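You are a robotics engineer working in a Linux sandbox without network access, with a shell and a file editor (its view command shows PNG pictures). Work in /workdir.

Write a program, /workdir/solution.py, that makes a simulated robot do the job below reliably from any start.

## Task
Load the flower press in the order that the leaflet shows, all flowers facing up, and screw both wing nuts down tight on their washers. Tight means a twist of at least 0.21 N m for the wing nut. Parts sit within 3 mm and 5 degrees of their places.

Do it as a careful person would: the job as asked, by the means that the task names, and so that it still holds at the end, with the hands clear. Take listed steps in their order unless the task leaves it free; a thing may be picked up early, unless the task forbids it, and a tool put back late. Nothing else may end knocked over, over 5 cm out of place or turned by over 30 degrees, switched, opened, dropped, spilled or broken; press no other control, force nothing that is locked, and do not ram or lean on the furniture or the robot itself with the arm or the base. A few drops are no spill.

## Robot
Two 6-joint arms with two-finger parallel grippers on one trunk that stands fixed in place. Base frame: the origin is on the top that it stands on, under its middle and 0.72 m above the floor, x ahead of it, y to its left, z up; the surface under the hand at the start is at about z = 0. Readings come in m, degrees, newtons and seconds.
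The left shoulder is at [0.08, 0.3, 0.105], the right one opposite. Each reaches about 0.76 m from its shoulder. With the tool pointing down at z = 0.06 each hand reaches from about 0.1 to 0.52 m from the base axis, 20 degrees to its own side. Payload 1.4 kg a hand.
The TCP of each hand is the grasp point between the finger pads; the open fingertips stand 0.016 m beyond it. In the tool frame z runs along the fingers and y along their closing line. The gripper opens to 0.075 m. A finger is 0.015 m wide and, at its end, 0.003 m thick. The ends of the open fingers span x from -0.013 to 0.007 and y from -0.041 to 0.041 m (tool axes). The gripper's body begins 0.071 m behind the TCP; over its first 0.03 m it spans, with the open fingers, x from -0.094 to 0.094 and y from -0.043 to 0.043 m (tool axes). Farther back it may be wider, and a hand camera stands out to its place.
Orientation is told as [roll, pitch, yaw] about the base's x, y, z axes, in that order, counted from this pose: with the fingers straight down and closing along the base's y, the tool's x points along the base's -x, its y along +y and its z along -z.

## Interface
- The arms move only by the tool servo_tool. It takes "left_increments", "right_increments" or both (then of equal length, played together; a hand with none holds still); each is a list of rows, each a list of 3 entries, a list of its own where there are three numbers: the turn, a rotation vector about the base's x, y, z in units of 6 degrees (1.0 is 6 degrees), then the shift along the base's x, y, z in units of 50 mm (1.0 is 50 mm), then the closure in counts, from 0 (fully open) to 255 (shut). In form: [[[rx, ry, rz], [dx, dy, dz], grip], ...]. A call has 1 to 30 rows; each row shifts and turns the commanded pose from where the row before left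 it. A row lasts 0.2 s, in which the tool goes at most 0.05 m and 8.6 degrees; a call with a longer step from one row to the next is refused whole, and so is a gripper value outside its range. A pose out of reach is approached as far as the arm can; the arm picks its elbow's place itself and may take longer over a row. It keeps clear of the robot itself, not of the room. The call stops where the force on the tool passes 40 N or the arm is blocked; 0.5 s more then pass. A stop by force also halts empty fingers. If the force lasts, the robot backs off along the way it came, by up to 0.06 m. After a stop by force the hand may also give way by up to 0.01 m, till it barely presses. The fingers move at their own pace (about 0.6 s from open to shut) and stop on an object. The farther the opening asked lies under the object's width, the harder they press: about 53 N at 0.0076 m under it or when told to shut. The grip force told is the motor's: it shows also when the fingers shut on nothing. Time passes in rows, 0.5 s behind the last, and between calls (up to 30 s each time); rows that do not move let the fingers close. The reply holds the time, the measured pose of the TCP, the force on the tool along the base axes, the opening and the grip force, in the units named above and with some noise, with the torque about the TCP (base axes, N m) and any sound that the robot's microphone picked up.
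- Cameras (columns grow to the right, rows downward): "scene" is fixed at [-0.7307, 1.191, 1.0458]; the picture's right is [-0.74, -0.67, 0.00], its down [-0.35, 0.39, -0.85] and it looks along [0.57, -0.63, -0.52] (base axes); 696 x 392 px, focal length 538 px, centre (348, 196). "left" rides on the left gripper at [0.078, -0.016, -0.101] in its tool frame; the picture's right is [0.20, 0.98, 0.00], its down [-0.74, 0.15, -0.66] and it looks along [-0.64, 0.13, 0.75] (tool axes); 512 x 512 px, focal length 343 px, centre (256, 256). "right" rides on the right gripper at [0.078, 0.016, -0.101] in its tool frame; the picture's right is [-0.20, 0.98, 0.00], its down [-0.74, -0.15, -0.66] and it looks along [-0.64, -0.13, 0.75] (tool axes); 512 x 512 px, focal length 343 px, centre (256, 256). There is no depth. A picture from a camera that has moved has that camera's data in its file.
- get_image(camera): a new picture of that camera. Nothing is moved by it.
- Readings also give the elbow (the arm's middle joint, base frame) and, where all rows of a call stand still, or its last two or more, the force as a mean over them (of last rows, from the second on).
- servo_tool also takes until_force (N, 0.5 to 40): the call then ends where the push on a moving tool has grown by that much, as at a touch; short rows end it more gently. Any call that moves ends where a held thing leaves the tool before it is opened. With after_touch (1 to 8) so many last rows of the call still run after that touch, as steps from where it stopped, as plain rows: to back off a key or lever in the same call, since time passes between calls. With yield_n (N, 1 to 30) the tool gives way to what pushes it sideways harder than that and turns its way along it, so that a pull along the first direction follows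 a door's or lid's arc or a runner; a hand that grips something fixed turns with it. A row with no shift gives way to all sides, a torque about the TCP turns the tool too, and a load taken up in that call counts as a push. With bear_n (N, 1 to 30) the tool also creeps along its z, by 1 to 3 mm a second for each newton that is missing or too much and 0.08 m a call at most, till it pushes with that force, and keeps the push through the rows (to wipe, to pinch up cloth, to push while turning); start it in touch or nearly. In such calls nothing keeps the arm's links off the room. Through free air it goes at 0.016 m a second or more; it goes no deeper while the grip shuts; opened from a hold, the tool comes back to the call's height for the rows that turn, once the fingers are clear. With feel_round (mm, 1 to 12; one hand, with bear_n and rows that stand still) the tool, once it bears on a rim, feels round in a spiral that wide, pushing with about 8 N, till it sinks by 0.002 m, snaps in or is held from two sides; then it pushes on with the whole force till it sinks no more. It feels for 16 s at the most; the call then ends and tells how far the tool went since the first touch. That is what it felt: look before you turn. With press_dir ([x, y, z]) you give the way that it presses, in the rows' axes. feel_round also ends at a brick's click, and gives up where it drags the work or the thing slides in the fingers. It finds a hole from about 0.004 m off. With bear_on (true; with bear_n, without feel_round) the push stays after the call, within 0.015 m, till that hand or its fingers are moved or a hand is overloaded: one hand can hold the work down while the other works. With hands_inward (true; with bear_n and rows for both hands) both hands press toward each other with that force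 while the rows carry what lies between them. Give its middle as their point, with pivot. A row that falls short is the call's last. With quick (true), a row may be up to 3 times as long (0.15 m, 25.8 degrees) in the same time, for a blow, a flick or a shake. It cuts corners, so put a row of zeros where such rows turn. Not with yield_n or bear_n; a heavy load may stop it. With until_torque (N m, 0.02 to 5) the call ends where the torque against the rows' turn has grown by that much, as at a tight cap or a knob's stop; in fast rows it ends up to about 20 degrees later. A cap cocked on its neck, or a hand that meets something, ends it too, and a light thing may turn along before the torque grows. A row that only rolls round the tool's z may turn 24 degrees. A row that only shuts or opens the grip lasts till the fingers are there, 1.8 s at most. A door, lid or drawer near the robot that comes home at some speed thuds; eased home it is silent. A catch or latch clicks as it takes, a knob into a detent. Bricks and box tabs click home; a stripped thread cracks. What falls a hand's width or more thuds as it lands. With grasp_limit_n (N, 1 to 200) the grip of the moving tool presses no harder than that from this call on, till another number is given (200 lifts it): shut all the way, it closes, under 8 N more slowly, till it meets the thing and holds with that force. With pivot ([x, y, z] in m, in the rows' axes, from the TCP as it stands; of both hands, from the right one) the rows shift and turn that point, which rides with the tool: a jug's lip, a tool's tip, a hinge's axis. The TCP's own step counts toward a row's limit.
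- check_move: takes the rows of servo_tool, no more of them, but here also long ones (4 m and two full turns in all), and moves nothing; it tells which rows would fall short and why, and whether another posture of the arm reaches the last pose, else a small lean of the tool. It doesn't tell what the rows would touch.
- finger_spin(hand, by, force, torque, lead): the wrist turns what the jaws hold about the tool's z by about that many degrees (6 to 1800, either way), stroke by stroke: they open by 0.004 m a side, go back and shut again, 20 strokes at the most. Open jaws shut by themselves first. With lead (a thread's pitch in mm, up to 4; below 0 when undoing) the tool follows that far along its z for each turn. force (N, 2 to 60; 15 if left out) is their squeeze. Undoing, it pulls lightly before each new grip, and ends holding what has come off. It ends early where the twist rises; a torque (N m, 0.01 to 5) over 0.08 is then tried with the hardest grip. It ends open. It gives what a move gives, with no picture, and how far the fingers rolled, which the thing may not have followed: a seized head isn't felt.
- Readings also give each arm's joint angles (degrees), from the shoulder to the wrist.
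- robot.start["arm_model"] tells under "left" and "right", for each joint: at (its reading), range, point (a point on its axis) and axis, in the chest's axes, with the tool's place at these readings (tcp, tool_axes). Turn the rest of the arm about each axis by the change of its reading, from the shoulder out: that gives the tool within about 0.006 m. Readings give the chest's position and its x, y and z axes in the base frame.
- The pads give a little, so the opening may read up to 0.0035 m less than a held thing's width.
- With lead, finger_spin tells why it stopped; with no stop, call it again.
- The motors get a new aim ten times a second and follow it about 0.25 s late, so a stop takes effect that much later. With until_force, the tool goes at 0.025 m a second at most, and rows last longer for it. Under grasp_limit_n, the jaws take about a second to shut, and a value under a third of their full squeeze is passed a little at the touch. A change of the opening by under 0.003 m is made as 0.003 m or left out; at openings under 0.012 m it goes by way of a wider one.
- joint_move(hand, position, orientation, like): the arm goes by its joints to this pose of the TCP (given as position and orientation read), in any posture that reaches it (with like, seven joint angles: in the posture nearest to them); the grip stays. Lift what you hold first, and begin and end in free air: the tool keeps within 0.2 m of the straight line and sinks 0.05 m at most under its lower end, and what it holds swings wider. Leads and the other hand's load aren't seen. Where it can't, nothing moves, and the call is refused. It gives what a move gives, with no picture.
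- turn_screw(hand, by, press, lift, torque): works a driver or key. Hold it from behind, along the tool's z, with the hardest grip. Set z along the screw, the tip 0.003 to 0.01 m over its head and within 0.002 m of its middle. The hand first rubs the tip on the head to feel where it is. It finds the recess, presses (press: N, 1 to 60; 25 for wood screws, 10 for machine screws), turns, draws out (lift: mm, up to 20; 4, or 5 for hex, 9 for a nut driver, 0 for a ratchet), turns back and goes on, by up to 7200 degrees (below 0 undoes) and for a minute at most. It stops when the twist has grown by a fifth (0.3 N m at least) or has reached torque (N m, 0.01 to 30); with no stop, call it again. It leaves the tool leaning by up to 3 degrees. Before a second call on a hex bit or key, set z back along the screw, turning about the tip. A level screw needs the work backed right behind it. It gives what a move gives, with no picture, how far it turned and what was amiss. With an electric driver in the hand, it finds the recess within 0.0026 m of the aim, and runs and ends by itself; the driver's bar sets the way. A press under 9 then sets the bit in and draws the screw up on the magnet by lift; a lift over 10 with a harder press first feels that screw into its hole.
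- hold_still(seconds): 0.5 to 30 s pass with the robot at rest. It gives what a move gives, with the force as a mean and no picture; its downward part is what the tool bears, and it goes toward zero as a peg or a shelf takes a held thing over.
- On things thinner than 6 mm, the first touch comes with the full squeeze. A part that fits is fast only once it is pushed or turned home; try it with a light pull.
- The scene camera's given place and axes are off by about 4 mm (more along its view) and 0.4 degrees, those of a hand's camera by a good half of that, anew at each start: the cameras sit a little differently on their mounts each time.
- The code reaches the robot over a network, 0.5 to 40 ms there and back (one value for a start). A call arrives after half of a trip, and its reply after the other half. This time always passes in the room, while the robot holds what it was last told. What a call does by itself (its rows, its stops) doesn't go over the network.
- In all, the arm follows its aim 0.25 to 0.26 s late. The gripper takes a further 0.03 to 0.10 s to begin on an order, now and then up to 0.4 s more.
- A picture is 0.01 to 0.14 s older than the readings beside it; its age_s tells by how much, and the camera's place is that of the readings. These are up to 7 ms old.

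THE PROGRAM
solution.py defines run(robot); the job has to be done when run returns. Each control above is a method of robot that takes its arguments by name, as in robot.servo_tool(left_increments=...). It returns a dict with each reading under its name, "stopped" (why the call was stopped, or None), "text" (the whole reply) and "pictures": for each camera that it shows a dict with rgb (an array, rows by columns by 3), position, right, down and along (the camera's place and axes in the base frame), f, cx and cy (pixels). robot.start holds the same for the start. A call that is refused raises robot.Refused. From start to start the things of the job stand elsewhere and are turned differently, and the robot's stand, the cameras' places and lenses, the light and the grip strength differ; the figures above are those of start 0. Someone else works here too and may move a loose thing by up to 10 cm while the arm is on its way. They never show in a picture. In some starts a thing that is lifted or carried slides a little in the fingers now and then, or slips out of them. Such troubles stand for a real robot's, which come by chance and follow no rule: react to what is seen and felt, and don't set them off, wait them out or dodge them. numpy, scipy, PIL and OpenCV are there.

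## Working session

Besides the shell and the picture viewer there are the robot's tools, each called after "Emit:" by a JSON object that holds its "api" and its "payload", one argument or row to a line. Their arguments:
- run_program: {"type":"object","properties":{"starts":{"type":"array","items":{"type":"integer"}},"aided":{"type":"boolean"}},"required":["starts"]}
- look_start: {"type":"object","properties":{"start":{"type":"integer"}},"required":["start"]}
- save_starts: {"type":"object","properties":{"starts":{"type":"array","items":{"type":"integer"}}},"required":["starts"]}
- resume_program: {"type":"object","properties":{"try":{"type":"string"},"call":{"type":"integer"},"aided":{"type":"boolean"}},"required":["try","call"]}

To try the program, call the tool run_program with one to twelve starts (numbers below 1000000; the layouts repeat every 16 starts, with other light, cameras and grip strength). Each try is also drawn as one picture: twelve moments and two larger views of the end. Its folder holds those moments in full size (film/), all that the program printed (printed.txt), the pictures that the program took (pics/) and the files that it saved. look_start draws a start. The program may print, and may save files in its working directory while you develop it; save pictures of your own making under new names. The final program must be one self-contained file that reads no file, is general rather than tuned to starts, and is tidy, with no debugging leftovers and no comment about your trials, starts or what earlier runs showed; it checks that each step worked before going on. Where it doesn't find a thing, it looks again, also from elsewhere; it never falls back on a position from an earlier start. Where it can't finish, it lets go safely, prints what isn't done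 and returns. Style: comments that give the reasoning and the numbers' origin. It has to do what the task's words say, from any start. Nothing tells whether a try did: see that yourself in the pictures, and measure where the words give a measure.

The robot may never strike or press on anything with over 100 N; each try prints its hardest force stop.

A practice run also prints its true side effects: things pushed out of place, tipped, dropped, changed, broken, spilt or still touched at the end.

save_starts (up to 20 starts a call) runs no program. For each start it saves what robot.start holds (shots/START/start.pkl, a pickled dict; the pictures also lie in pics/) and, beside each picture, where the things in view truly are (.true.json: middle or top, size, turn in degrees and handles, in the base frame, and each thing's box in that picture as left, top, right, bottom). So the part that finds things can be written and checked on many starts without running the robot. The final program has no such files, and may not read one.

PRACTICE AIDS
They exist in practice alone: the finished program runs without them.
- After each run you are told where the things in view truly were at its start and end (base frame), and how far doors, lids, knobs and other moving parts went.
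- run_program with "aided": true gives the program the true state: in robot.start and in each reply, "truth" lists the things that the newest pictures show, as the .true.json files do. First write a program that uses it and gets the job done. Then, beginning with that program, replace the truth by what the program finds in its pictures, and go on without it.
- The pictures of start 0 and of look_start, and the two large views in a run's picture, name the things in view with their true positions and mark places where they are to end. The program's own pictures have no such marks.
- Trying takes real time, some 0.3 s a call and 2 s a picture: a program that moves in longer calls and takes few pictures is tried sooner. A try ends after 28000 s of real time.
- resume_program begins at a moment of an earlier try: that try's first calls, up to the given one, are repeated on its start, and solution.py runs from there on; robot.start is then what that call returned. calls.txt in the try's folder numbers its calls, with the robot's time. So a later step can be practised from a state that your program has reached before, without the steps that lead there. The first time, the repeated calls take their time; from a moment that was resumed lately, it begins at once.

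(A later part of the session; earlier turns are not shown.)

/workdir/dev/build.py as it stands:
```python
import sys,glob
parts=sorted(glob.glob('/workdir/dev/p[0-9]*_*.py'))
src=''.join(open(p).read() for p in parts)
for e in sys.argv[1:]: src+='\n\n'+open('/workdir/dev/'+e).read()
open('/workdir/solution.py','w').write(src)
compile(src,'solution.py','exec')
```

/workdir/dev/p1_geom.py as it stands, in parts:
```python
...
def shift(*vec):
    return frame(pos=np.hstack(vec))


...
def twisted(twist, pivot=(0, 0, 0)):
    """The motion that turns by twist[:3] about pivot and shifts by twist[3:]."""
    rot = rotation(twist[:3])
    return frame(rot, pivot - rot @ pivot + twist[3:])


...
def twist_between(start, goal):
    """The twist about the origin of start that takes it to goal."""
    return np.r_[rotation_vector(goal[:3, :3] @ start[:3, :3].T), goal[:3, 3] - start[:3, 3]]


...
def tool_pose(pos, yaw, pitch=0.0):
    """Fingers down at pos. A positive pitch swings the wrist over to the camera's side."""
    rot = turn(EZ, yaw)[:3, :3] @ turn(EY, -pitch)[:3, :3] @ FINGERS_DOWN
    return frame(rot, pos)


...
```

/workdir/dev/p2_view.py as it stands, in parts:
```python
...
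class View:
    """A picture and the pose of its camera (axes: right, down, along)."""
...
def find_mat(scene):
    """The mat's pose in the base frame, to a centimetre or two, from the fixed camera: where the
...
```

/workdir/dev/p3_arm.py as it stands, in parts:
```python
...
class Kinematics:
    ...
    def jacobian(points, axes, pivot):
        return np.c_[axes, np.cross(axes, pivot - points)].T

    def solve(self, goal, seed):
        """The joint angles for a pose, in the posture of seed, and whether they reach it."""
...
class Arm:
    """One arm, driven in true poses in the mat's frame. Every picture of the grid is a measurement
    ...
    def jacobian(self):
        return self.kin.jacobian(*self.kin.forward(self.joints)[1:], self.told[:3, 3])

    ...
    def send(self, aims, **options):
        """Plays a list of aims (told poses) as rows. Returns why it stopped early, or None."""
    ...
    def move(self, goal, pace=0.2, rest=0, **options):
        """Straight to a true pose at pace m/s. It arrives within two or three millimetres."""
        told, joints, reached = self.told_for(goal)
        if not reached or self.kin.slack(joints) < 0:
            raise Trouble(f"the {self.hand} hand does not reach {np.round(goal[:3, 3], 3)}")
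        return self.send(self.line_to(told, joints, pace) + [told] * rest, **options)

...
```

```bash
cd /workdir/dev; cat p1_geom.py p2_view.py
```

```text
import cv2
import numpy as np
from scipy.spatial.transform import Rotation

# ---------------------------------------------------------------------------
# Rigid motions, as 4 x 4 matrices. Lengths are in metres, angles in degrees
# unless they are part of a twist (rotation vector in radians, then a shift).
# ---------------------------------------------------------------------------

MM = 1e-3
EX, EY, EZ = np.eye(3)
FINGERS_DOWN = np.diag([-1.0, 1.0, -1.0])   # the tool's axes at orientation [0, 0, 0]


def frame(rot=np.eye(3), pos=(0, 0, 0)):
    out = np.eye(4)
    out[:3, :3], out[:3, 3] = rot, pos
    return out


def shift(*vec):
    return frame(pos=np.hstack(vec))


def inverse(pose):
    return frame(pose[:3, :3].T, -pose[:3, :3].T @ pose[:3, 3])


def carry(pose, points):
    return np.asarray(points, float) @ pose[:3, :3].T + pose[:3, 3]


def unit(vec):
    vec = np.asarray(vec, float)
    return vec / np.maximum(np.linalg.norm(vec, axis=-1, keepdims=True), 1e-12)


def rotation(vec):
    return cv2.Rodrigues(np.asarray(vec, float))[0]


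def rotation_vector(rot):
    return Rotation.from_matrix(rot).as_rotvec()


def twisted(twist, pivot=(0, 0, 0)):
    """The motion that turns by twist[:3] about pivot and shifts by twist[3:]."""
    rot = rotation(twist[:3])
    return frame(rot, pivot - rot @ pivot + twist[3:])


def turn(axis, degrees, pivot=(0, 0, 0)):
    return twisted(np.r_[unit(axis) * np.radians(degrees), 0, 0, 0], np.asarray(pivot, float))


def twist_between(start, goal):
    """The twist about the origin of start that takes it to goal."""
    return np.r_[rotation_vector(goal[:3, :3] @ start[:3, :3].T), goal[:3, 3] - start[:3, 3]]


def angle_between(a, b):
    return np.degrees(np.arccos(np.clip(unit(a) @ unit(b), -1, 1)))


def heading(vec):
    return np.degrees(np.arctan2(vec[1], vec[0]))


def wrap(angle, period=360.0):
    return (angle + period / 2) % period - period / 2


def tool_pose(pos, yaw, pitch=0.0):
    """Fingers down at pos. A positive pitch swings the wrist over to the camera's side."""
    rot = turn(EZ, yaw)[:3, :3] @ turn(EY, -pitch)[:3, :3] @ FINGERS_DOWN
    return frame(rot, pos)


def tool_yaw(pose):
    return heading(pose[:3, 1]) - 90.0


def cross_matrix(vec):
    return np.array([[0, -vec[2], vec[1]], [vec[2], 0, -vec[0]], [-vec[1], vec[0], 0]])


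def twist_moved(arm):
    """Re-expresses a twist about a point for a point that lies by arm from it."""
    out = np.eye(6)
    out[3:, :3] = -cross_matrix(arm)
    return out


# ---------------------------------------------------------------------------
# The kit. Everything is worked out in the mat's frame: origin on the table under
# the middle of the mat, x across it (away from the robot), y along it, z up.
# The sizes are those of the parts, measured against the mat's printed grid.
# ---------------------------------------------------------------------------

MAT_HALF = np.array([0.120, 0.420])
MAT_TOP = 0.006
GRID = 0.020
RAIL_TOP = 0.015                 # the flat parts wait on low rails, clear of the mat
RAIL_ROWS = (0.145, 0.227, 0.309, 0.391, -0.145, -0.227, -0.309, -0.390)
HALF_LENGTH = 0.100              # of the base, the lid, the pads and the blotters
HOLE_SPAN = 0.083                # their holes and the bolts lie this far from the middle


# ---------------------------------------------------------------------------
# Pictures
# ---------------------------------------------------------------------------

def sample(image, pixels):
    """Bilinear values at any array of pixel places; NaN outside the picture."""
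    flat = np.clip(pixels.reshape(-1, 2), -1e4, 1e4).astype(np.float32)
    count = len(flat)
    flat = np.vstack([flat, np.zeros((1024 - count % 1024, 2), np.float32)]).reshape(-1, 1024, 2)
    out = cv2.remap(image, flat[..., 0], flat[..., 1], cv2.INTER_LINEAR,
                    borderMode=cv2.BORDER_CONSTANT, borderValue=(np.nan,) * 4)
    return out.reshape(-1, *image.shape[2:])[:count].reshape(*pixels.shape[:-1], *image.shape[2:])


def grown(mask, size):
    """A mask grown by size pixels, or shrunk if size is negative."""
    kernel = cv2.getStructuringElement(cv2.MORPH_ELLIPSE, (2 * abs(size) + 1,) * 2)
    return (cv2.dilate if size > 0 else cv2.erode)(mask.astype(np.uint8), kernel) > 0


def tukey(residual, scale):
    return np.clip(1 - (residual / scale) ** 2, 0, 1) ** 2


class View:
    """A picture and the pose of its camera (axes: right, down, along)."""

    def __init__(self, picture):
        self.rgb = np.asarray(picture["rgb"], np.float32)
        self.f = picture["f"]
        self.centre = np.array([picture["cx"], picture["cy"]]) - 0.5   # pixel middles are whole numbers
        u, _, vt = np.linalg.svd(np.array([picture["right"], picture["down"], picture["along"]]).T)
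        self.told = frame(u @ vt, picture["position"])
        self.pose = self.told
        self.fixed = False           # whether the pose was measured on the grid
        self.smooth = cv2.GaussianBlur(self.rgb, (0, 0), 0.8)
        red, green, blue = np.moveaxis(self.smooth + 8, 2, 0)
        # Ratios of the colour channels don't depend on how bright the light is. The mat
        # has 0.25 (in glare) to 0.8 of this one; white, purple and wood have under 0.1.
        self.blueness = np.log((green + blue) / 2 / red)
        self.on_mat = (self.blueness > 0.17) & (blue > 1.05 * green) & (blue > 45)

    @property
    def eye(self):
        return self.pose[:3, 3]

    def project(self, points, pose=None):
        pose = self.pose if pose is None else pose
        local = (np.asarray(points, float) - pose[:3, 3]) @ pose[:3, :3]
        return local[..., :2] / np.maximum(local[..., 2:], 1e-3) * self.f + self.centre

    def rays(self, pixels, pose=None):
        pose = self.pose if pose is None else pose
        flat = (np.asarray(pixels, float) - self.centre) / self.f
        return np.concatenate([flat, np.ones(flat.shape[:-1] + (1,))], -1) @ pose[:3, :3].T

    def on_plane(self, pixels, height, pose=None):
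        pose = self.pose if pose is None else pose
        rays = self.rays(pixels, pose)
        return pose[:3, 3] + rays * ((height - pose[2, 3]) / np.minimum(rays[..., 2:], -1e-3))

    def pixel_jacobian(self, points, normals, pivot, pose=None):
        """How far the points' images go along normals for a twist of the points about pivot."""
        pose = self.pose if pose is None else pose
        local = (points - pose[:3, 3]) @ pose[:3, :3]
        slope = np.c_[normals, -(normals * local[:, :2]).sum(1) / local[:, 2]] * (self.f / local[:, 2:])
        slope = slope @ pose[:3, :3].T
        return np.c_[np.cross(points - pivot, slope), slope]

    def line_normals(self, points, tangents, pose=None):
        pixels = self.project(points, pose)
        along = unit(self.project(points + tangents * MM, pose) - pixels)
        return pixels, np.c_[along[:, 1], -along[:, 0]]


class GridLines:
    """The thin light lines of the mat's grid in one picture. They give the camera's true pose
    to about 0.1 mm, where the motors' readings are off by up to 20 mm and 6 degrees."""

    def __init__(self, view):
        self.view = view
        level = cv2.GaussianBlur(np.log(view.rgb @ np.float32([0.6, 0.4, 0]) + 15), (0, 0), 1.3)
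        gx, gy = cv2.Sobel(level, -1, 1, 0) / 8, cv2.Sobel(level, -1, 0, 1) / 8
        xx, yy, xy = (cv2.Sobel(level, -1, *order) / 4 for order in ((2, 0), (0, 2), (1, 1)))
        spread = np.hypot((xx - yy) / 2, xy)
        across, along = (xx + yy) / 2 - spread, (xx + yy) / 2 + spread   # principal curvatures
        angle = 0.5 * np.arctan2(2 * xy, xx - yy) + np.pi / 2
        nx, ny = np.cos(angle), np.sin(angle)
        step = -(gx * nx + gy * ny) / np.minimum(across, -1e-9)          # to the line's crest
        # Sharpened edges have bright fringes that would pass for lines: stay 5 px inside the blue.
        inside = grown(grown(view.on_mat, 1), -6)
        inside[:4] = inside[-4:] = inside[:, :4] = inside[:, -4:] = False
        grain = np.median(np.abs(along[inside])) + 1e-6 if inside.any() else 1.0
        crest = (inside & (np.abs(step * nx) < 0.55) & (np.abs(step * ny) < 0.55)
                 & (-across > 3 * grain) & (np.abs(along) < -0.5 * across))
        rows, cols = np.nonzero(crest)
        self.pixels = np.c_[cols + (step * nx)[crest], rows + (step * ny)[crest]]
        self.tangents = np.c_[-ny[crest], nx[crest]]
        self.weights = np.minimum(-across[crest] / grain / 8, 1)

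    def sorted_by_axis(self, pose):
        """The crest pixels that run along the grid, and which coordinate is constant on each."""
        spots = self.view.on_plane(self.pixels, MAT_TOP, pose)
        runs = np.abs(unit(self.view.on_plane(self.pixels + self.tangents, MAT_TOP, pose) - spots))
        axis = (runs[:, 0] > runs[:, 1]).astype(int)
        keep = (runs[:, :2].min(1) < 0.33) & (np.linalg.norm(spots - pose[:3, 3], axis=1) < 0.55)
        return self.pixels[keep], axis[keep], self.weights[keep]

    def search(self, pose):
        """From a rough pose: the tilt, turn and height at which the lines repeat every 20 mm."""
        pixels, axis, weights = self.sorted_by_axis(pose)
        if len(pixels) < 200:
            return None
        some = np.linspace(0, len(pixels) - 1, 700).astype(int)
        rays, axis, weights = self.view.rays(pixels[some], pose), axis[some], weights[some]
        weights = np.stack([weights * (axis == 0), weights * (axis == 1)], 1).astype(np.complex64)
        # Steps of 1.75 degrees and 2 % keep the lines within a third of a square over the picture.
        heights = (pose[2, 3] - MAT_TOP) * np.exp(np.arange(-0.14, 0.141, 0.02))
        steps = np.radians(np.arange(-8.75, 8.8, 1.75))
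        best = (0.0,)
        for vec in np.stack(np.meshgrid(steps, steps, steps), -1).reshape(-1, 3):
            turned = rays @ rotation(vec).T
            slope = np.where(axis, turned[:, 1], turned[:, 0]) / -turned[:, 2]
            phase = (2 * np.pi / GRID * np.outer(heights, slope)).astype(np.float32)
            sums = (np.cos(phase) + 1j * np.sin(phase)) @ weights
            k = np.abs(sums).sum(1).argmax()
            if np.abs(sums[k]).sum() > best[0]:
                best = (np.abs(sums[k]).sum(), vec, heights[k], -np.angle(sums[k]) / (2 * np.pi) * GRID)
        _, vec, height, place = best
        place = place + np.round((pose[:2, 3] - place) / GRID) * GRID
        return frame(rotation(vec) @ pose[:3, :3], [*place, height + MAT_TOP])

    def fit(self, pose):
        """Refines a pose that is good to a third of a square. Returns it with its information
        matrix (for a twist about the camera), or None if the lines don't bear it out."""
        pixels, axis, weights = self.sorted_by_axis(pose)
        if len(pixels) < 150:
            return None
        index, tangents = np.arange(len(axis)), np.eye(3)[1 - axis]
        damping = np.diag([np.radians(2) ** -2] * 3 + [0.01 ** -2] * 3)
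        for scale in (8, 6, 4, 2.5, 1.5, 1.2, 1.0, 1.0):
            spots = self.view.on_plane(pixels, MAT_TOP, pose)
            spots[index, axis] = np.round(spots[index, axis] / GRID) * GRID
            expected, normals = self.view.line_normals(spots, tangents, pose)
            miss = ((pixels - expected) * normals).sum(1)
            trust = weights * tukey(miss, scale) * (np.abs(spots[:, :2]) < MAT_HALF - 0.005).all(1)
            jac = -self.view.pixel_jacobian(spots, normals, pose[:3, 3], pose)
            normal = jac.T @ (jac * trust[:, None])
            pose = twisted(np.linalg.solve(normal + damping, jac.T @ (trust * miss)), pose[:3, 3]) @ pose
        # Chance alone puts about a sixth of the weight within a pixel of a line; a true fit 0.7.
        if trust.sum() < 0.45 * weights.sum() or min(trust[axis == 0].sum(), trust[axis == 1].sum()) < 25:
            return None
        return pose, normal   # as if each pixel were good to 1 px: neighbours' errors go together


def bare_mat(spots):
    """Whether the blue of the mat shows at these places while the kit is laid out."""
    x, y = np.abs(spots[..., 0]), spots[..., 1]
    press = (x < 0.033) & (np.abs(y) < 0.104)   # with its cradle
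    parts = (x < HALF_LENGTH) & (np.abs(y[..., None] - RAIL_ROWS).min(-1) < 0.027)
    return (x < MAT_HALF[0]) & (np.abs(y) < MAT_HALF[1]) & ~press & ~parts


def right_square(view, pose, reach=3):
    """The grid repeats, so it leaves whole squares open. The mat's outline, the press and the
    rows of parts settle that. Returns the pose and the lead of the best choice, in samples."""
    pixels = np.stack(np.meshgrid(np.arange(2, 512, 4), np.arange(2, 380, 4)), -1).reshape(-1, 2)
    lit = view.smooth[pixels[:, 1], pixels[:, 0]].max(1) > 25
    votes = np.where(view.blueness[pixels[:, 1], pixels[:, 0]] > 0.17, 1.0, -1.0) * lit
    spots = view.on_plane(pixels, 0.012, pose)[:, :2]   # between the mat's height and the parts'
    steps = np.arange(-reach, reach + 1) * GRID
    scores = sorted((votes[bare_mat(spots + [dx, dy])].sum(), dx, dy) for dx in steps for dy in steps)
    return shift(*scores[-1][1:], 0) @ pose, scores[-1][0] - scores[-2][0]


def find_mat(scene):
    """The mat's pose in the base frame, to a centimetre or two, from the fixed camera: where the
    pattern of dark blue between light parts fits best, seen from above. None if it fits nowhere."""
    cell = 0.004
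    xs, ys = np.arange(-0.15, 0.75, cell), np.arange(-1.0, 1.0, cell)
    ground = np.stack(np.broadcast_arrays(xs[:, None], ys[None, :], 0.012), -1)
    rgb = np.log(np.nan_to_num(sample(scene.smooth, scene.project(ground)), nan=100) + 15)
    darkness = cv2.GaussianBlur(rgb[..., 0], (0, 0), 0.05 / cell) - rgb[..., 0]
    votes = np.clip(darkness, -0.4, 0.4) + np.clip(rgb[..., 2] - rgb[..., 0], -0.1, 0.4)
    reach = int(np.hypot(*MAT_HALF) / cell) + 8
    grid = np.stack(np.meshgrid(*[np.arange(-reach, reach + 1) * cell] * 2, indexing="ij"), -1)
    best = (-np.inf,)
    for yaw in np.arange(-30, 30.1, 1.0):
        spots = grid @ turn(EZ, yaw)[:2, :2]
        blue, near = bare_mat(spots), (np.abs(spots) < MAT_HALF + 0.025).all(-1)
        pattern = blue / blue.sum() - (near & ~blue) / (near & ~blue).sum()
        score = cv2.filter2D(votes, -1, pattern.astype(np.float32), borderType=cv2.BORDER_CONSTANT)
        i, j = np.unravel_index(score.argmax(), score.shape)
        best = max(best, (score[i, j], yaw, xs[i], ys[j]))
    return shift(best[2], best[3], 0) @ turn(EZ, best[1]) if best[0] > 0.15 else None
```

```bash
cd /workdir/dev; cat p3_arm.py; cat e1.py; cat e2.py
```

```text
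# ---------------------------------------------------------------------------
# The arms
# ---------------------------------------------------------------------------

class Trouble(Exception):
    """A step has failed in a way that its own retries could not put right."""


MAX_OPENING = 0.075
TURNING = [0, 1, 3, 4, 5, 6]     # the third of the seven listed joints is a dummy
# How far each joint stays behind its aim through friction, in degrees (the least that was measured).
STICTION = np.radians([0.08, 0.15, 0.15, 0.25, 0.2, 0.45])
# The left hand camera in its tool's frame, as the pictures tell it; the right one is its mirror image.
LEFT_CAMERA = frame(np.array([[0.2028, -0.7385, -0.6430], [0.9792, 0.1530, 0.1332], [0.0, -0.6566, 0.7542]]),
                    [0.0782, -0.0162, -0.1010])

# What stands between the motors' readings and the true pose: usual value and spread of each figure.
OFFSET, PLAY, SAG, MOUNT, FOOT = (slice(6 * k, 6 * k + 6) for k in range(5))
FAULT_MEAN = np.r_[np.zeros(6),                                        # the joints' zeros
                   np.radians([-0.12, -0.04, 0, -0.04, -0.05, -0.08]),  # slack in the gears
                   np.radians([0, 1.6, 0, 5.5, 6.5, 0]),                # sag, per metre of lever
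                   np.zeros(6),                                        # the camera on its mount
                   np.radians([0, -0.9, 0]), 0, 0, 0]                  # the arm's foot against the mat
FAULT_SPREAD = np.r_[np.radians([2.0, 2.0, 2.5, 3.0, 3.0, 4.0]), np.radians([0.04] * 6),
                     np.radians([0.01, 1.5, 2.0, 2.0, 2.0, 2.0]), np.radians([0.25] * 3), [2.5 * MM] * 3,
                     np.radians([0.5, 0.5, 2.0]), 0.025, 0.025, 0.006]
UNEXPLAINED = np.r_[np.radians([0.12] * 3), [0.4 * MM] * 3]   # what these figures leave over


class Kinematics:
    """One arm's joints as the robot describes them, in the base frame."""

    def __init__(self, model, chest):
        self.rest = np.radians(np.array(model["at"])[TURNING])
        self.limits = np.radians(np.array(model["range"])[TURNING])
        self.points = carry(chest, np.array(model["point"])[TURNING])
        self.axes = unit(np.array(model["axis"])[TURNING] @ chest[:3, :3].T)
        self.tool = chest @ frame(Rotation.from_matrix(np.array(model["tool_axes"]).T).as_matrix(), model["tcp"])

    @staticmethod
    def chain(points, axes, angles):
        """Turns each joint by its angle. Returns the last link's motion and the moved joints."""
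        motion, new_points, new_axes = np.eye(4), [], []
        for point, axis, angle in zip(points, axes, angles):
            new_points.append(motion[:3, :3] @ point + motion[:3, 3])
            new_axes.append(motion[:3, :3] @ axis)
            rot = rotation(axis * angle)
            motion = motion @ frame(rot, point - rot @ point)
        return motion, np.array(new_points), np.array(new_axes)

    def forward(self, joints):
        motion, points, axes = self.chain(self.points, self.axes, joints - self.rest)
        return motion @ self.tool, points, axes

    @staticmethod
    def jacobian(points, axes, pivot):
        return np.c_[axes, np.cross(axes, pivot - points)].T

    def solve(self, goal, seed):
        """The joint angles for a pose, in the posture of seed, and whether they reach it."""
        joints = seed.copy()
        scale = np.r_[[0.2] * 3, 1, 1, 1]
        for _ in range(60):
            tool, points, axes = self.forward(joints)
            miss = twist_between(tool, goal) * scale
            if np.linalg.norm(miss) < 0.05 * MM:
                break
            jac = self.jacobian(points, axes, tool[:3, 3]) * scale[:, None]
            step = np.linalg.solve(jac.T @ jac + 1e-5 * np.eye(6), jac.T @ miss)
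            joints += step / max(1.0, np.abs(step).max() / 0.35)
        joints[5] = wrap(joints[5], 2 * np.pi)
        return joints, np.linalg.norm(miss) < MM

    def slack(self, joints):
        """Degrees to the nearest joint limit."""
        return np.degrees(np.minimum(joints - self.limits[:, 0], self.limits[:, 1] - joints).min())


class Arm:
    """One arm, driven in true poses in the mat's frame. Every picture of the grid is a measurement
    of where the hand really is; from these it keeps learning how the readings err."""

    def __init__(self, robot, hand, mat):
        self.robot, self.hand = robot, hand
        self.side = 1 if hand == "left" else -1
        self.to_mat = inverse(mat)
        start = robot.start
        self.kin = Kinematics(start["arm_model"][hand],
                              frame(np.array(start["chest axes"]).T, start["chest position"]))
        mirror = np.diag([1.0, self.side, 1.0, 1.0])
        self.mount = mirror @ LEFT_CAMERA @ np.diag([self.side, 1.0, 1.0, 1.0])
        self.faults = FAULT_MEAN.copy()
        self.fixes = []              # the measurements so far
        self.last_fix = None         # (told pose, what the model left unexplained there)
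        self.tips = None             # the open fingertips' places in the picture
        self.grip = 0
        self.play = np.zeros(6)      # on which side of its slack each joint lies, -1 to 1
        self.told = None
        self.take(start)
        self.aim = self.told         # the commanded pose

    # -- readings ------------------------------------------------------------

    def take(self, reply):
        self.reply = reply
        told = frame(Rotation.from_euler("xyz", reply[self.hand + "_orientation"], degrees=True).as_matrix()
                     @ FINGERS_DOWN, reply[self.hand + "_position"])
        joints = np.radians(np.array(reply[self.hand + "_joint angles"])[TURNING])
        if self.told is not None:
            moved = joints - self.joints
            if np.abs(moved).max() < np.radians(3):   # the pose is told more finely than the angles
                moved = np.linalg.solve(self.jacobian(), twist_between(self.told, told))
            self.play = np.clip(self.play + moved / np.radians(0.15), -1, 1)
        self.told, self.joints = told, joints
        self.opening = reply[self.hand + "_gripper_width"]
        self.squeeze = reply[self.hand + "_finger_force"]
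        self.force = self.to_mat[:3, :3] @ reply[self.hand + "_force"]
        self.torque = self.to_mat[:3, :3] @ reply[self.hand + "_wrist_torque"]
        return reply

    def jacobian(self):
        return self.kin.jacobian(*self.kin.forward(self.joints)[1:], self.told[:3, 3])

    # -- from readings to true poses -----------------------------------------

    def posture(self, joints, play):
        """The joints' places and axes, and the levers on which the arm's weight acts at them."""
        tool, points, axes = self.kin.forward(joints)
        hand = (points[5] + tool[:3, 3]) / 2
        weights_at = np.array([hand, 0.3 * points[2] + 0.35 * (points[3] + hand), (points[3] + hand) / 2,
                               hand, hand, hand])
        return points, axes, (np.cross(weights_at - points, -EZ) * axes).sum(1), play

    def distortion(self, posture):
        """The motion that takes a told pose to the true one, and the true joints."""
        points, axes, levers, play = posture
        errors = self.faults[OFFSET] + self.faults[PLAY] * play + self.faults[SAG] * levers
        motion, points, axes = self.kin.chain(points, axes, errors)
        foot = self.to_mat @ twisted(self.faults[FOOT], self.kin.points[0])
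        return foot @ motion, carry(foot, points), axes @ foot[:3, :3].T

    @property
    def camera(self):
        """The camera's true pose in the tool's frame."""
        return self.mount @ twisted(self.faults[MOUNT])

    def refit(self):
        """Gauss-Newton on all measurements, the newer ones counting more."""
        for _ in range(4 if len(self.fixes) < 4 else 1):
            normal = np.diag(FAULT_SPREAD ** -2.0)
            slope = normal @ (FAULT_MEAN - self.faults)
            for age, (told, posture, seen, information) in enumerate(reversed(self.fixes[-60:])):
                motion, points, axes = self.distortion(posture)
                camera = motion @ told @ self.camera
                joints = self.kin.jacobian(points, axes, camera[:3, 3])
                foot = twist_moved(camera[:3, 3] - points[0]) @ np.kron(np.eye(2), self.to_mat[:3, :3])
                jac = np.hstack([joints, joints * posture[3], joints * posture[2],
                                 np.kron(np.eye(2), camera[:3, :3]), foot])
                miss = twist_between(camera, seen)
                weight = information / (1 + age / 15)
                if len(self.fixes) > 4:
                    weight = weight / (1 + miss @ information @ miss / 40)
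                normal += jac.T @ weight @ jac
                slope += jac.T @ weight @ miss
            if self.tips is not None:
                self.add_fingertips(normal, slope)
            self.faults = self.faults + np.linalg.solve(normal, slope)

    def add_fingertips(self, normal, slope):
        pass

    def correction(self, told):
        """Close to where the last picture was taken, what the model left over there still applies."""
        if self.last_fix is None:
            return np.eye(4)
        there, leftover, pivot = self.last_fix
        away = twist_between(there, told)
        share = np.exp(-np.sum(away[3:] ** 2) / 0.08 ** 2 - np.sum(away[:3] ** 2) / np.radians(50) ** 2)
        return twisted(leftover * share, pivot)

    @property
    def pose(self):
        """The tool's true pose now."""
        return self.correction(self.told) @ self.distortion(self.posture(self.joints, self.play))[0] @ self.told

    def told_for(self, goal):
        """The reading at which the tool truly is at goal, its joint angles, and if it is in reach."""
        told = self.told @ inverse(self.pose) @ goal
        joints = self.joints
        for _ in range(3):
            joints, reached = self.kin.solve(told, joints)
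            play = np.clip(self.play + (joints - self.joints) / np.radians(0.15), -1, 1)
            told = inverse(self.correction(told) @ self.distortion(self.posture(joints, play))[0]) @ goal
        return told, joints, reached

    def room(self, goal):
        """Degrees to the nearest joint limit at goal; negative if it is out of reach."""
        _, joints, reached = self.told_for(goal)
        return self.kin.slack(joints) if reached else -90.0

    def look(self):
        """A new picture, with its true pose if enough of the grid shows in it."""
        view = View(self.robot.get_image(camera=self.hand)["pictures"][self.hand])
        told = view.told @ inverse(self.mount)
        posture = self.posture(self.joints, self.play)
        view.pose = self.correction(told) @ self.distortion(posture)[0] @ told @ self.camera
        grid = GridLines(view)
        found = grid.fit(view.pose) if len(self.fixes) > 2 else None
        if found is None and len(self.fixes) < 8:
            rough = grid.search(view.pose)
            if rough is not None:
                rough, lead = right_square(view, rough)
                found = grid.fit(rough) if lead > 100 else None
        if found is not None:
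            seen, information = found
            self.surprise = twist_between(view.pose, seen)
            self.fixes.append((told, posture, seen,
                               np.linalg.inv(np.linalg.inv(information) + np.diag(UNEXPLAINED ** 2))))
            self.refit()
            expected = self.distortion(posture)[0] @ told @ self.camera
            # Where little of the grid shows, the model has its say in the directions that it leaves open.
            prior = np.diag((2 * UNEXPLAINED) ** -2.0)
            leftover = np.linalg.solve(information + prior, information @ twist_between(expected, seen))
            self.last_fix = (told, leftover, expected[:3, 3])
            view.pose, view.fixed = twisted(leftover, expected[:3, 3]) @ expected, True
        view.tool = view.pose @ inverse(self.camera)
        return view

    # -- motion --------------------------------------------------------------

    def send(self, aims, **options):
        """Plays a list of aims (told poses) as rows. Returns why it stopped early, or None."""
        for first in range(0, len(aims), 30):
            rows, before = [], self.aim
            for aim in aims[first:first + 30]:
                step = twist_between(before, aim)
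                rows.append([(np.degrees(step[:3]) / 6).tolist(), (step[3:] / 0.05).tolist(), self.grip])
                before = aim
            reply = self.take(self.robot.servo_tool(**{self.hand + "_increments": rows}, **options))
            self.aim = self.told if reply["stopped"] else before
            if reply["stopped"]:
                return reply["stopped"]
        return None

    def line_to(self, aim, joints, pace):
        """Aims along a straight line, easing in and out, with the wrist turning the way its range allows."""
        step = twist_between(self.aim, aim)
        angle = np.linalg.norm(step[:3])
        if angle > np.radians(60):
            roll_axis = self.kin.forward(self.joints)[2][5]
            base_turn = (joints[0] - self.joints[0]) * self.kin.axes[0]
            if step[:3] @ (roll_axis * (joints[5] - self.joints[5]) + base_turn) < 0:
                step[:3] *= (angle - 2 * np.pi) / angle
        span = max(np.linalg.norm(step[3:]) / min(pace * 0.2, 0.045), np.linalg.norm(step[:3]) / np.radians(8))
        count = int(np.ceil(span - 1e-6))
        shares = np.r_[0.5, np.ones(count - 1), 0.5] if count > 1 else np.ones(1)
        return [twisted(step * share, self.aim[:3, 3]) @ self.aim for share in np.cumsum(shares) / shares.sum()]

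    def move(self, goal, pace=0.2, rest=0, **options):
        """Straight to a true pose at pace m/s. It arrives within two or three millimetres."""
        told, joints, reached = self.told_for(goal)
        if not reached or self.kin.slack(joints) < 0:
            raise Trouble(f"the {self.hand} hand does not reach {np.round(goal[:3, 3], 3)}")
        return self.send(self.line_to(told, joints, pace) + [told] * rest, **options)

    def settle(self, goal, within=0.3 * MM, lever=0.08, tries=8):
        """Closes what friction leaves open. Angles count as the shift they make at lever."""
        for attempt in range(tries + 1):
            error = twist_between(self.pose, goal)
            miss = np.hypot(np.linalg.norm(error[3:]), lever * np.linalg.norm(error[:3]))
            if miss < within or attempt == tries:
                break
            jac = self.jacobian()
            wanted = np.linalg.solve(jac, twist_between(self.told, self.told_for(goal)[0]))
            lead = np.linalg.solve(jac, twist_between(self.told, self.aim))
            # A joint only moves once its aim leads it by its stiction: jump that gap at once.
            way = np.sign(wanted) * (np.abs(wanted) > np.radians(0.04))
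            lead = np.where(way != 0, way * np.maximum(way * lead, STICTION), lead * 0.7)
            aim = twisted(jac @ (wanted + lead), self.told[:3, 3]) @ self.told
            self.send(self.line_to(aim, self.joints, 0.1) + [aim])
        return miss

    def go(self, goal, within=0.5 * MM, pace=0.2):
        return self.move(goal, pace) or (self.settle(goal, within) and None)

    def set_opening(self, opening, rows=1, **options):
        self.grip = int(round(np.clip(255 * (1 - opening / MAX_OPENING), 0, 255)))
        return self.send([self.aim] * rows, **options)
import pickle
np.set_printoptions(linewidth=200,suppress=True,precision=2)
def show(t): return np.r_[np.degrees(t[:3]),t[3:]*1e3]
def run(robot):
    mat=find_mat(View(robot.start['pictures']['scene']))
    L,R=Arm(robot,'left',mat),Arm(robot,'right',mat)
    log=[]
    def look(a,tag=''):
        v=a.look(); print(a.hand,tag,v.fixed,show(getattr(a,'surprise',np.zeros(6)))); log.append((tag,a.hand,v.pose,v.tool,L.pose,R.pose,L.opening)); return v
    for p,y,pi in [((-.05,.2,.13),0,0),((-.04,.1,.12),-45,0),((0,.03,.12),-90,0),((-.04,.03,.10),-130,0),((-.06,0,.11),-30,15),((0,.0,.10),-90,-15)]:
        L.move(tool_pose(p,y,pi),rest=1); look(L)
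    rng=np.random.default_rng(0)
    for k in range(8):
        g=tool_pose(np.array([0,.02,.1])+rng.normal(size=3)*(.02 if k%2==0 else .001)*[1,1,.3],-90+rng.normal()*(5 if k%2==0 else .3)) if k%2==0 else twisted(np.r_[rng.normal(size=3)*.003,rng.normal(size=3)*.001],g[:3,3])@g
        if k%2==0: L.move(g)
        ms=[L.settle(g,tries=0)]+[L.settle(g,0,tries=1) for i in range(6)]
        print(np.array(ms)*1e3,show(twist_between(L.pose,g)))
        v=look(L); print('   true',show(twist_between(v.tool,g)))
    for p,y,pi in [((-.05,-.3,.13),0,0),((-.04,-.2,.12),45,0),((0,-.15,.12),90,0),((-.04,-.15,.10),130,0),((-.06,-.15,.11),30,15),((0,-.2,.10),90,-15)]:
        R.move(tool_pose(p,y,pi),rest=1); look(R)
    # the right camera watches the left fingers
    R.go(tool_pose((-.04,-.19,.13),90,25))
    for y in (-90,-45,0,30):
        L.go(tool_pose((-.05,-.03,.09),y)); look(L); look(R,'fingers')
    L.set_opening(0); look(R,'fingers'); look(L,'shut')
    pickle.dump(log,open('log.pkl','wb'))
import pickle
def run(robot):
    mat=find_mat(View(robot.start['pictures']['scene']))
    L=Arm(robot,'left',mat)
    L.move(tool_pose((0,.02,.10),-90),rest=3)
    T0=L.aim; J=L.jacobian(); log=[]
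    def rec(tag): log.append((tag,twist_between(T0,L.aim),twist_between(T0,L.told),L.reply['time_s'],L.force))
    def to(x,tag,n=1):
        L.send([twisted(np.array(x,float),T0[:3,3])@T0]*n); rec(tag)
    for i in range(3): to(np.zeros(6),'still')
    seq=np.r_[np.arange(1,7),np.arange(5,-7,-1),np.arange(-5,1)]
    for k in (3,4,5):
        for s in seq: to(np.eye(6)[k]*s*.0006,'ax%d'%k)
    for s in seq: to(np.eye(6)[2]*s*np.radians(.25),'yaw')
    # dither
    rng=np.random.default_rng(1)
    for amp in (0,1,1.5,2.5):
      for rep in range(5):
        x=np.r_[rng.normal(size=3)*.005,rng.normal(size=3)*.002]
        b=J@(np.radians([0.12,0.25,0.25,0.35,0.25,0.6])*[1,1,1,1,1,1])*amp
        seqd=[x+b*a for a in (1,1,-.8,-.8,.55,.55,-.3,-.3,0,0)]
        L.send([twisted(s,T0[:3,3])@T0 for s in seqd]); rec('dither%.1f'%amp)
    pickle.dump((log,J),open('log.pkl','wb'))
```

View /workdir/start0/pics/000_scene.png

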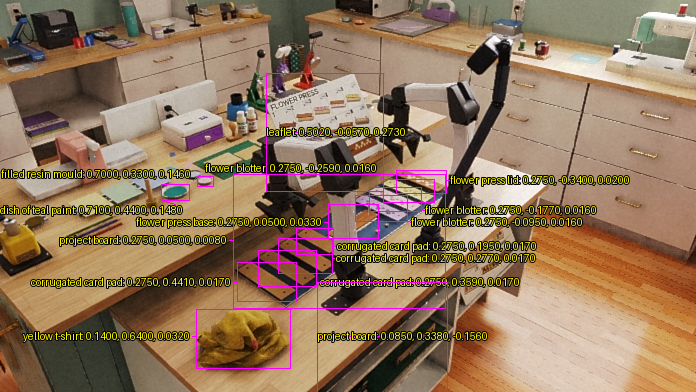

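View /workdir/start0/pics/000_right.png

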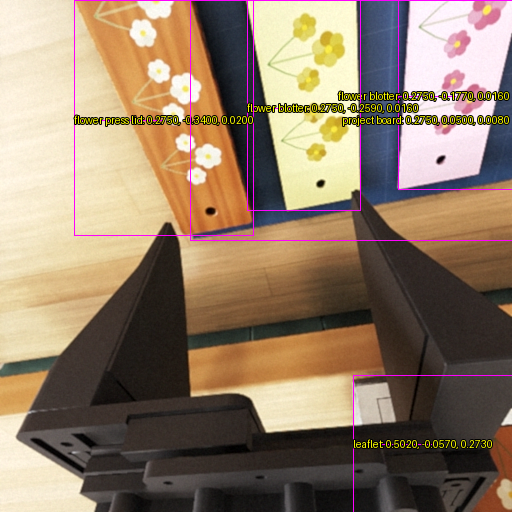

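```bash
cd /workdir; ls runs/005_start8/pics runs/004_start1/pics | head -120; cat shots/0/pics/000_scene.true.json | head -80; cat runs/005_start8/printed.txt
```

```text
runs/004_start1/pics:
000_left.json
000_left.png
000_right.json
000_right.png
000_scene.json
000_scene.png
002_left.json
002_left.png
004_left.json
004_left.png
006_left.json
006_left.png
009_left.json
009_left.png
011_left.json
011_left.png
013_left.json
013_left.png
016_left.json
016_left.png
018_left.json
018_left.png
020_left.json
020_left.png
022_left.json
022_left.png
024_left.json
024_left.png
027_left.json
027_left.png
029_left.json
029_left.png
031_left.json
031_left.png
033_left.json
033_left.png
035_left.json
035_left.png
038_left.json
038_left.png
040_left.json
040_left.png
042_left.json
042_left.png
044_left.json
044_left.png
047_left.json
047_left.png
049_left.json
049_left.png
051_left.json
051_left.png
054_left.json
054_left.png
056_left.json
056_left.png
058_left.json
058_left.png
061_left.json
061_left.png
063_left.json
063_left.png
066_left.json
066_left.png
068_left.json
068_left.png
071_left.json
071_left.png
073_left.json
073_left.png
075_left.json
075_left.png
078_left.json
078_left.png
080_left.json
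080_left.png
082_left.json
082_left.png
085_left.json
085_left.png
087_left.json
087_left.png
089_right.json
089_right.png
092_right.json
092_right.png
094_right.json
094_right.png
096_right.json
096_right.png
099_right.json
099_right.png
101_right.json
101_right.png
103_right.json
103_right.png
105_right.json
105_right.png
107_right.json
107_right.png
110_right.json
110_right.png
112_right.json
112_right.png
115_right.json
115_right.png
117_right.json
117_right.png
120_right.json
120_right.png
122_right.json
122_right.png
125_right.json
125_right.png
127_right.json
127_right.png
129_right.json
129_right.png

{"time_s": 0.0, "things": [{"name": "corrugated card pad", "centre": [0.275, 0.195, 0.017], "size": [0.2, 0.054, 0.004], "yaw": 0.0, "tilt": 0, "foot_top_z": [0.015, 0.019], "box": [296, 228, 333, 254]}, {"name": "flower blotter", "centre": [0.275, -0.177, 0.016], "size": [0.2, 0.054, 0.002], "yaw": 0.0, "tilt": 0, "foot_top_z": [0.015, 0.017], "box": [369, 187, 421, 211]}, {"name": "corrugated card pad", "centre": [0.275, 0.277, 0.017], "size": [0.2, 0.054, 0.004], "yaw": 0.0, "tilt": 0, "foot_top_z": [0.015, 0.019], "box": [278, 238, 332, 273]}, {"name": "flower blotter", "centre": [0.275, -0.259, 0.016], "size": [0.2, 0.054, 0.002], "yaw": 0.0, "tilt": 0, "foot_top_z": [0.015, 0.017], "box": [383, 179, 434, 202]}, {"name": "corrugated card pad", "centre": [0.275, 0.359, 0.017], "size": [0.2, 0.054, 0.004], "yaw": 0.0, "tilt": 0, "foot_top_z": [0.015, 0.019], "box": [258, 250, 316, 286]}, {"name": "flower blotter", "centre": [0.275, -0.095, 0.016], "size": [0.2, 0.054, 0.002], "yaw": 0.0, "tilt": 0, "foot_top_z": [0.015, 0.017], "box": [355, 195, 407, 221]}, {"name": "corrugated card pad", "centre": [0.275, 0.441, 0.017], "size": [0.2, 0.054, 0.004], "yaw": 0.0, "tilt":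 0, "foot_top_z": [0.015, 0.019], "box": [237, 262, 296, 301]}, {"name": "flower press lid", "centre": [0.275, -0.34, 0.02], "size": [0.2, 0.056, 0.01], "yaw": 0.0, "tilt": 0, "foot_top_z": [0.015, 0.025], "box": [396, 170, 446, 193]}, {"name": "flower press base", "centre": [0.275, 0.05, 0.033], "size": [0.2, 0.056, 0.053], "yaw": -90.0, "tilt": 0, "foot_top_z": [0.006, 0.059], "box": [328, 204, 378, 238]}, {"name": "project board", "centre": [0.275, 0.05, 0.008], "size": [0.84, 0.24, 0.016], "yaw": -90.0, "tilt": 0, "foot_top_z": [0.0, 0.016], "box": [233, 174, 445, 308]}, {"name": "leaflet", "centre": [0.502, -0.057, 0.273], "size": [0.42, 0.193, 0.265], "yaw": -91.0, "tilt": 0, "foot_top_z": [0.14, 0.405], "box": [266, 73, 383, 191]}, {"name": "project board", "centre": [0.085, 0.338, -0.156], "size": [0.84, 0.24, 0.016], "yaw": -90.0, "tilt": 0, "foot_top_z": [-0.164, -0.148], "box": [317, 282, 447, 392]}, {"name": "filled resin mould", "centre": [0.7, 0.33, 0.146], "size": [0.052, 0.051, 0.012], "yaw": 90.0, "tilt": 0, "foot_top_z": [0.14, 0.152], "box": [197, 176, 213, 186]}, {"name": "yellow t-shirt", "centre": [0.14, 0.64, 0.032], "corners": [[0.045, 0.6, 0.013], [0.139, 0.534, 0.018], [0.255, 0.681, 0.011], [0.158, 0.749, 0.002]], "top_z": 0.114, "own_corners": [[0.144, 0.561, 0.001], [0.141, 0.633, 0.001], [0.244, 0.679, 0.001], [0.065, 0.579, 0.001]], "lies_open": 0.21, "neck": [0.165, 0.734, 0.002], "box": [196, 309, 290, 368]}, {"name": "dish of teal paint", "centre": [0.71, 0.44, 0.148], "size": [0.09, 0.088, 0.015], "yaw": 90.0, "tilt": 0, "foot_top_z": [0.14, 0.155], "box": [161, 184, 189, 200]}]}left  True [ -0.81   4.51   6.63   6.99 -13.82   7.46]
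left  True [-0.07  0.08  0.06 -4.87  2.87 -0.62]
left  True [ 0.11  0.02  0.11  0.92 -1.05  1.38]
left  True [-0.23  0.2   0.01 -0.31 -0.32 -1.18]
left  True [-0.05  0.3  -0.13 -0.37  0.61  0.74]
left  True [-0.05 -0.01  0.25  1.54  0.59 -0.55]
[4.5  4.08 0.67 0.95 1.04 1.46 0.55] [ 0.05  0.03  0.22 -0.02  0.37  0.26]
left  True [ 0.16  0.07  0.02 -1.35 -0.64  0.48]
   true [-0.08 -0.11  0.3   1.22  0.21 -0.67]
[2.99 0.97 1.52 0.64 1.59 0.37 0.16] [ 0.01  0.06 -0.07 -0.05  0.01  0.09]
left  True [ 0.03 -0.12 -0.06 -0.28 -0.47 -0.24]
   true [ 0.06  0.12  0.1  -0.07  0.38 -0.92]
[3.26 2.81 2.9  0.82 0.29 1.02 1.08] [-0.05 -0.05 -0.03  0.22 -0.8   0.68]
left  True [-0.    0.15 -0.18  0.69 -0.09  0.19]
   true [-0.02 -0.24  0.2   0.1  -0.87 -0.31]
[1.53 1.22 0.64 1.13 0.94 0.28 0.39] [ 0.01 -0.04 -0.05 -0.25  0.01 -0.28]
left  True [ 0.12  0.06  0.01 -0.28  0.01  0.01]
   true [-0.05 -0.13  0.02 -0.07 -0.5  -0.91]
[2.82 1.95 0.82 1.09 0.93 0.48 0.3 ] [ 0.   -0.   -0.02 -0.19 -0.19  0.13]
left  True [-0.09  0.04 -0.08  0.35  0.34  0.33]
   true [ 0.15 -0.07  0.13 -0.34 -0.35 -0.73]
[1.56 0.49 0.96 1.16 0.72 1.69 1.38] [-0.12 -0.09  0.03  0.84 -0.62  0.88]
left  True [-0.05 -0.11  0.15  0.13  0.21 -0.25]
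   true [-0.08 -0.07 -0.06  0.18 -0.75  0.37]
[3.79 1.3  1.07 0.84 0.85 0.32 1.41] [ 0.04  0.09 -0.03  0.6   1.16 -0.51]
left  True [ 0.05 -0.12  0.04 -0.23 -0.4  -0.51]
   true [ 0.03  0.15  0.05  0.58  1.14 -0.68]
[2.76 1.36 1.37 0.9  1.88 0.23 0.17] [ 0.06 -0.02 -0.01  0.07  0.07 -0.12]
left  True [-0.09  0.   -0.06 -0.22 -0.09  0.25]
   true [ 0.15 -0.08  0.15 -0.02  0.13 -1.22]
right  True [-1.26 -2.51 -1.68 -4.11 -3.01 -8.15]
right  True [-0.1  -0.1  -0.08 -3.38 -1.18 -1.5 ]
right  True [-0.06  0.05  0.03  0.27 -0.11  0.28]
right  True [ 0.01 -0.04 -0.02 -0.18 -0.11 -0.04]
right  True [ 0.51 -0.45 -0.04 -1.37 -3.13  0.15]
right  True [-0.1  -0.72 -0.28 -1.54  0.35 -1.22]
left  True [-0.09  0.04 -0.1   0.07  0.16  0.26]
right fingers True [0.23 0.01 0.14 1.22 1.02 0.02]
left  True [ 0.19  0.06 -0.07  0.45  0.    0.41]
right fingers True [ 0.06 -0.08 -0.01 -0.32 -0.15 -0.13]
left  True [ 0.22  0.09  0.01  0.73 -0.76  0.53]
right fingers True [-0.02  0.05  0.03  0.21  0.12  0.01]
left  True [ 0.14 -0.02 -0.06 -0.28 -0.38 -0.49]
right fingers True [-0.05 -0.01  0.01 -0.    0.08  0.05]
right fingers True [ 0.06 -0.04 -0.03 -0.18 -0.23 -0.08]
left shut True [ 0.07 -0.04 -0.03 -0.08 -0.29 -0.1 ]
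```

```bash
cd /workdir; ls runs/005_start8/pics/*.png | tr '\n' ' '; cat > dev/sheet.py <<'E'
import sys,cv2,numpy as np
# sheet.py out cols scale files...
out,cols,scale=sys.argv[1],int(sys.argv[2]),float(sys.argv[3])
ims=[]
for f in sys.argv[4:]:
    im=cv2.imread(f); im=cv2.resize(im,None,fx=scale,fy=scale,interpolation=cv2.INTER_AREA if scale<1 else cv2.INTER_CUBIC)
    cv2.putText(im,'/'.join(f.split('/')[-1:]),(4,14),0,.45,(0,255,0),1); ims.append(im)
h=max(i.shape[0] for i in ims); w=max(i.shape[1] for i in ims)
rows=(len(ims)+cols-1)//cols
S=np.zeros((rows*h,cols*w,3),np.uint8)
for k,im in enumerate(ims): S[k//cols*h:k//cols*h+im.shape[0],k%cols*w:k%cols*w+im.shape[1]]=im
cv2.imwrite(out,S)
E
python3 dev/sheet.py /tmp/s.png 3 1 $(ls runs/005_start8/pics/*_left.png | sed -n '2,7p')
```

```text
runs/005_start8/pics/000_left.png runs/005_start8/pics/000_right.png runs/005_start8/pics/000_scene.png runs/005_start8/pics/002_left.png runs/005_start8/pics/004_left.png runs/005_start8/pics/007_left.png runs/005_start8/pics/009_left.png runs/005_start8/pics/012_left.png runs/005_start8/pics/014_left.png runs/005_start8/pics/023_left.png runs/005_start8/pics/031_left.png runs/005_start8/pics/040_left.png runs/005_start8/pics/048_left.png runs/005_start8/pics/058_left.png runs/005_start8/pics/066_left.png runs/005_start8/pics/075_left.png runs/005_start8/pics/083_left.png runs/005_start8/pics/085_right.png runs/005_start8/pics/087_right.png runs/005_start8/pics/090_right.png runs/005_start8/pics/092_right.png runs/005_start8/pics/094_right.png runs/005_start8/pics/097_right.png runs/005_start8/pics/117_left.png runs/005_start8/pics/118_right.png runs/005_start8/pics/126_left.png runs/005_start8/pics/127_right.png runs/005_start8/pics/139_left.png runs/005_start8/pics/140_right.png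 runs/005_start8/pics/145_left.png runs/005_start8/pics/146_right.png runs/005_start8/pics/149_right.png runs/005_start8/pics/150_left.png 
```

View /tmp/s.png

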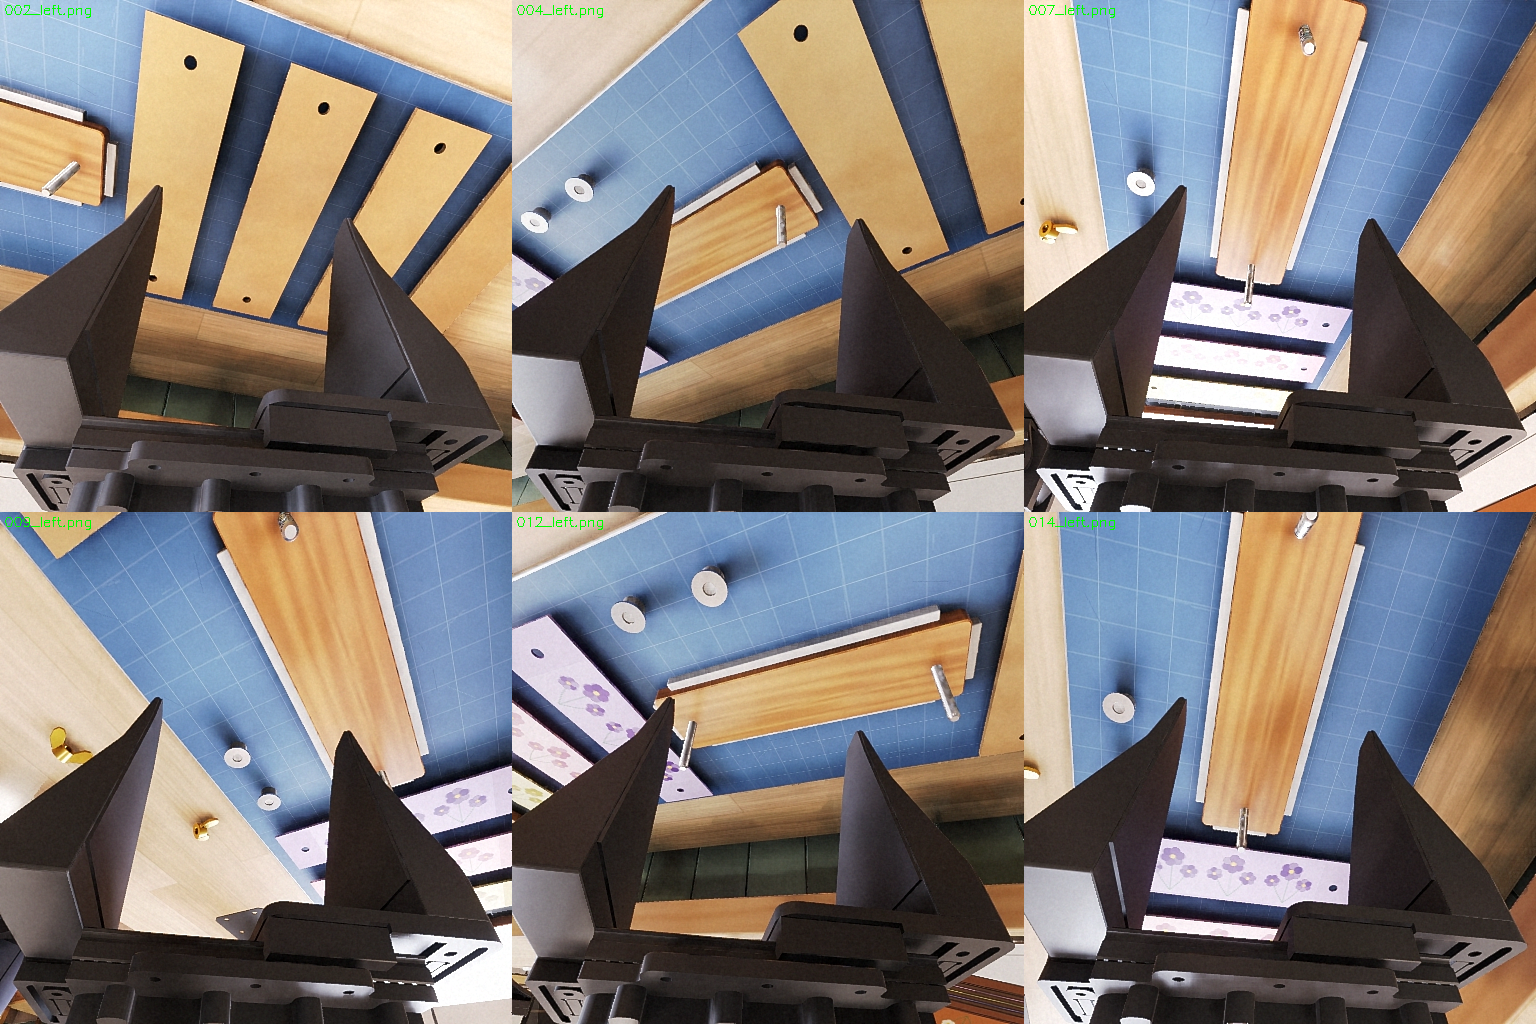

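```bash
cd /workdir/dev; cat > e3.py <<'E'
import pickle
np.set_printoptions(linewidth=200,suppress=True,precision=2)
def run(robot):
    mat=find_mat(View(robot.start['pictures']['scene']))
    L=Arm(robot,'left',mat)
    print(np.degrees(L.kin.limits).tolist())
    L.move(tool_pose((0,.02,.10),-90),rest=3)
    T0=L.aim; J=L.jacobian(); log=[]
    up=np.linalg.solve(J,[0,0,0,0,0,.001]); print('up',np.degrees(up))
    rng=np.random.default_rng(1)
    s=np.sign(up); s[[0,4,5]]=1
    for name,back,prof in [('a',[.4,.9,.9,1.1,.8,1.8],[1,1,0,0]),('b',[.4,.9,.9,1.1,.8,1.8],[1,1,.6,.3,.1,0,0]),('c',[.4,.9,.9,1.1,.8,1.8],[1,1,.8,.6,.45,.3,.2,.1,.05,0,0,0,0]),('d',[.8,1.5,1.5,2,1.5,3],[1,1,.6,.3,.1,0,0])]:
      for rep in range(3):
        x=np.r_[rng.normal(size=3)*.02,rng.normal(size=3)*.005]
        G=twisted(x,T0[:3,3])@T0
        b=J@(np.radians(back)*s); comp=np.zeros(6); out=[]
        for it in range(5):
            L.send([twisted(comp+b*a,G[:3,3])@G for a in prof])
            e=twist_between(G,L.told); comp=comp-e
            out.append('%.2f/%.2f'%(np.linalg.norm(e[3:])*1e3,np.degrees(np.linalg.norm(e[:3]))))
            if it==0: first=np.degrees(np.linalg.solve(J,e))*s
        t=L.told; L.send([L.aim]*5); creep=twist_between(t,L.told)
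        A=L.aim; L.send([shift(0,0,-.001*k)@A for k in (1,2,3,4,5,5)]); d=twist_between(G,L.told)
        print(name,' '.join(out),first,'creep',creep[3:]*1e3,'down',np.degrees(d[:3]),d[3:]*1e3)
E
python3 build.py e3.py
```

```text
(no output)
```

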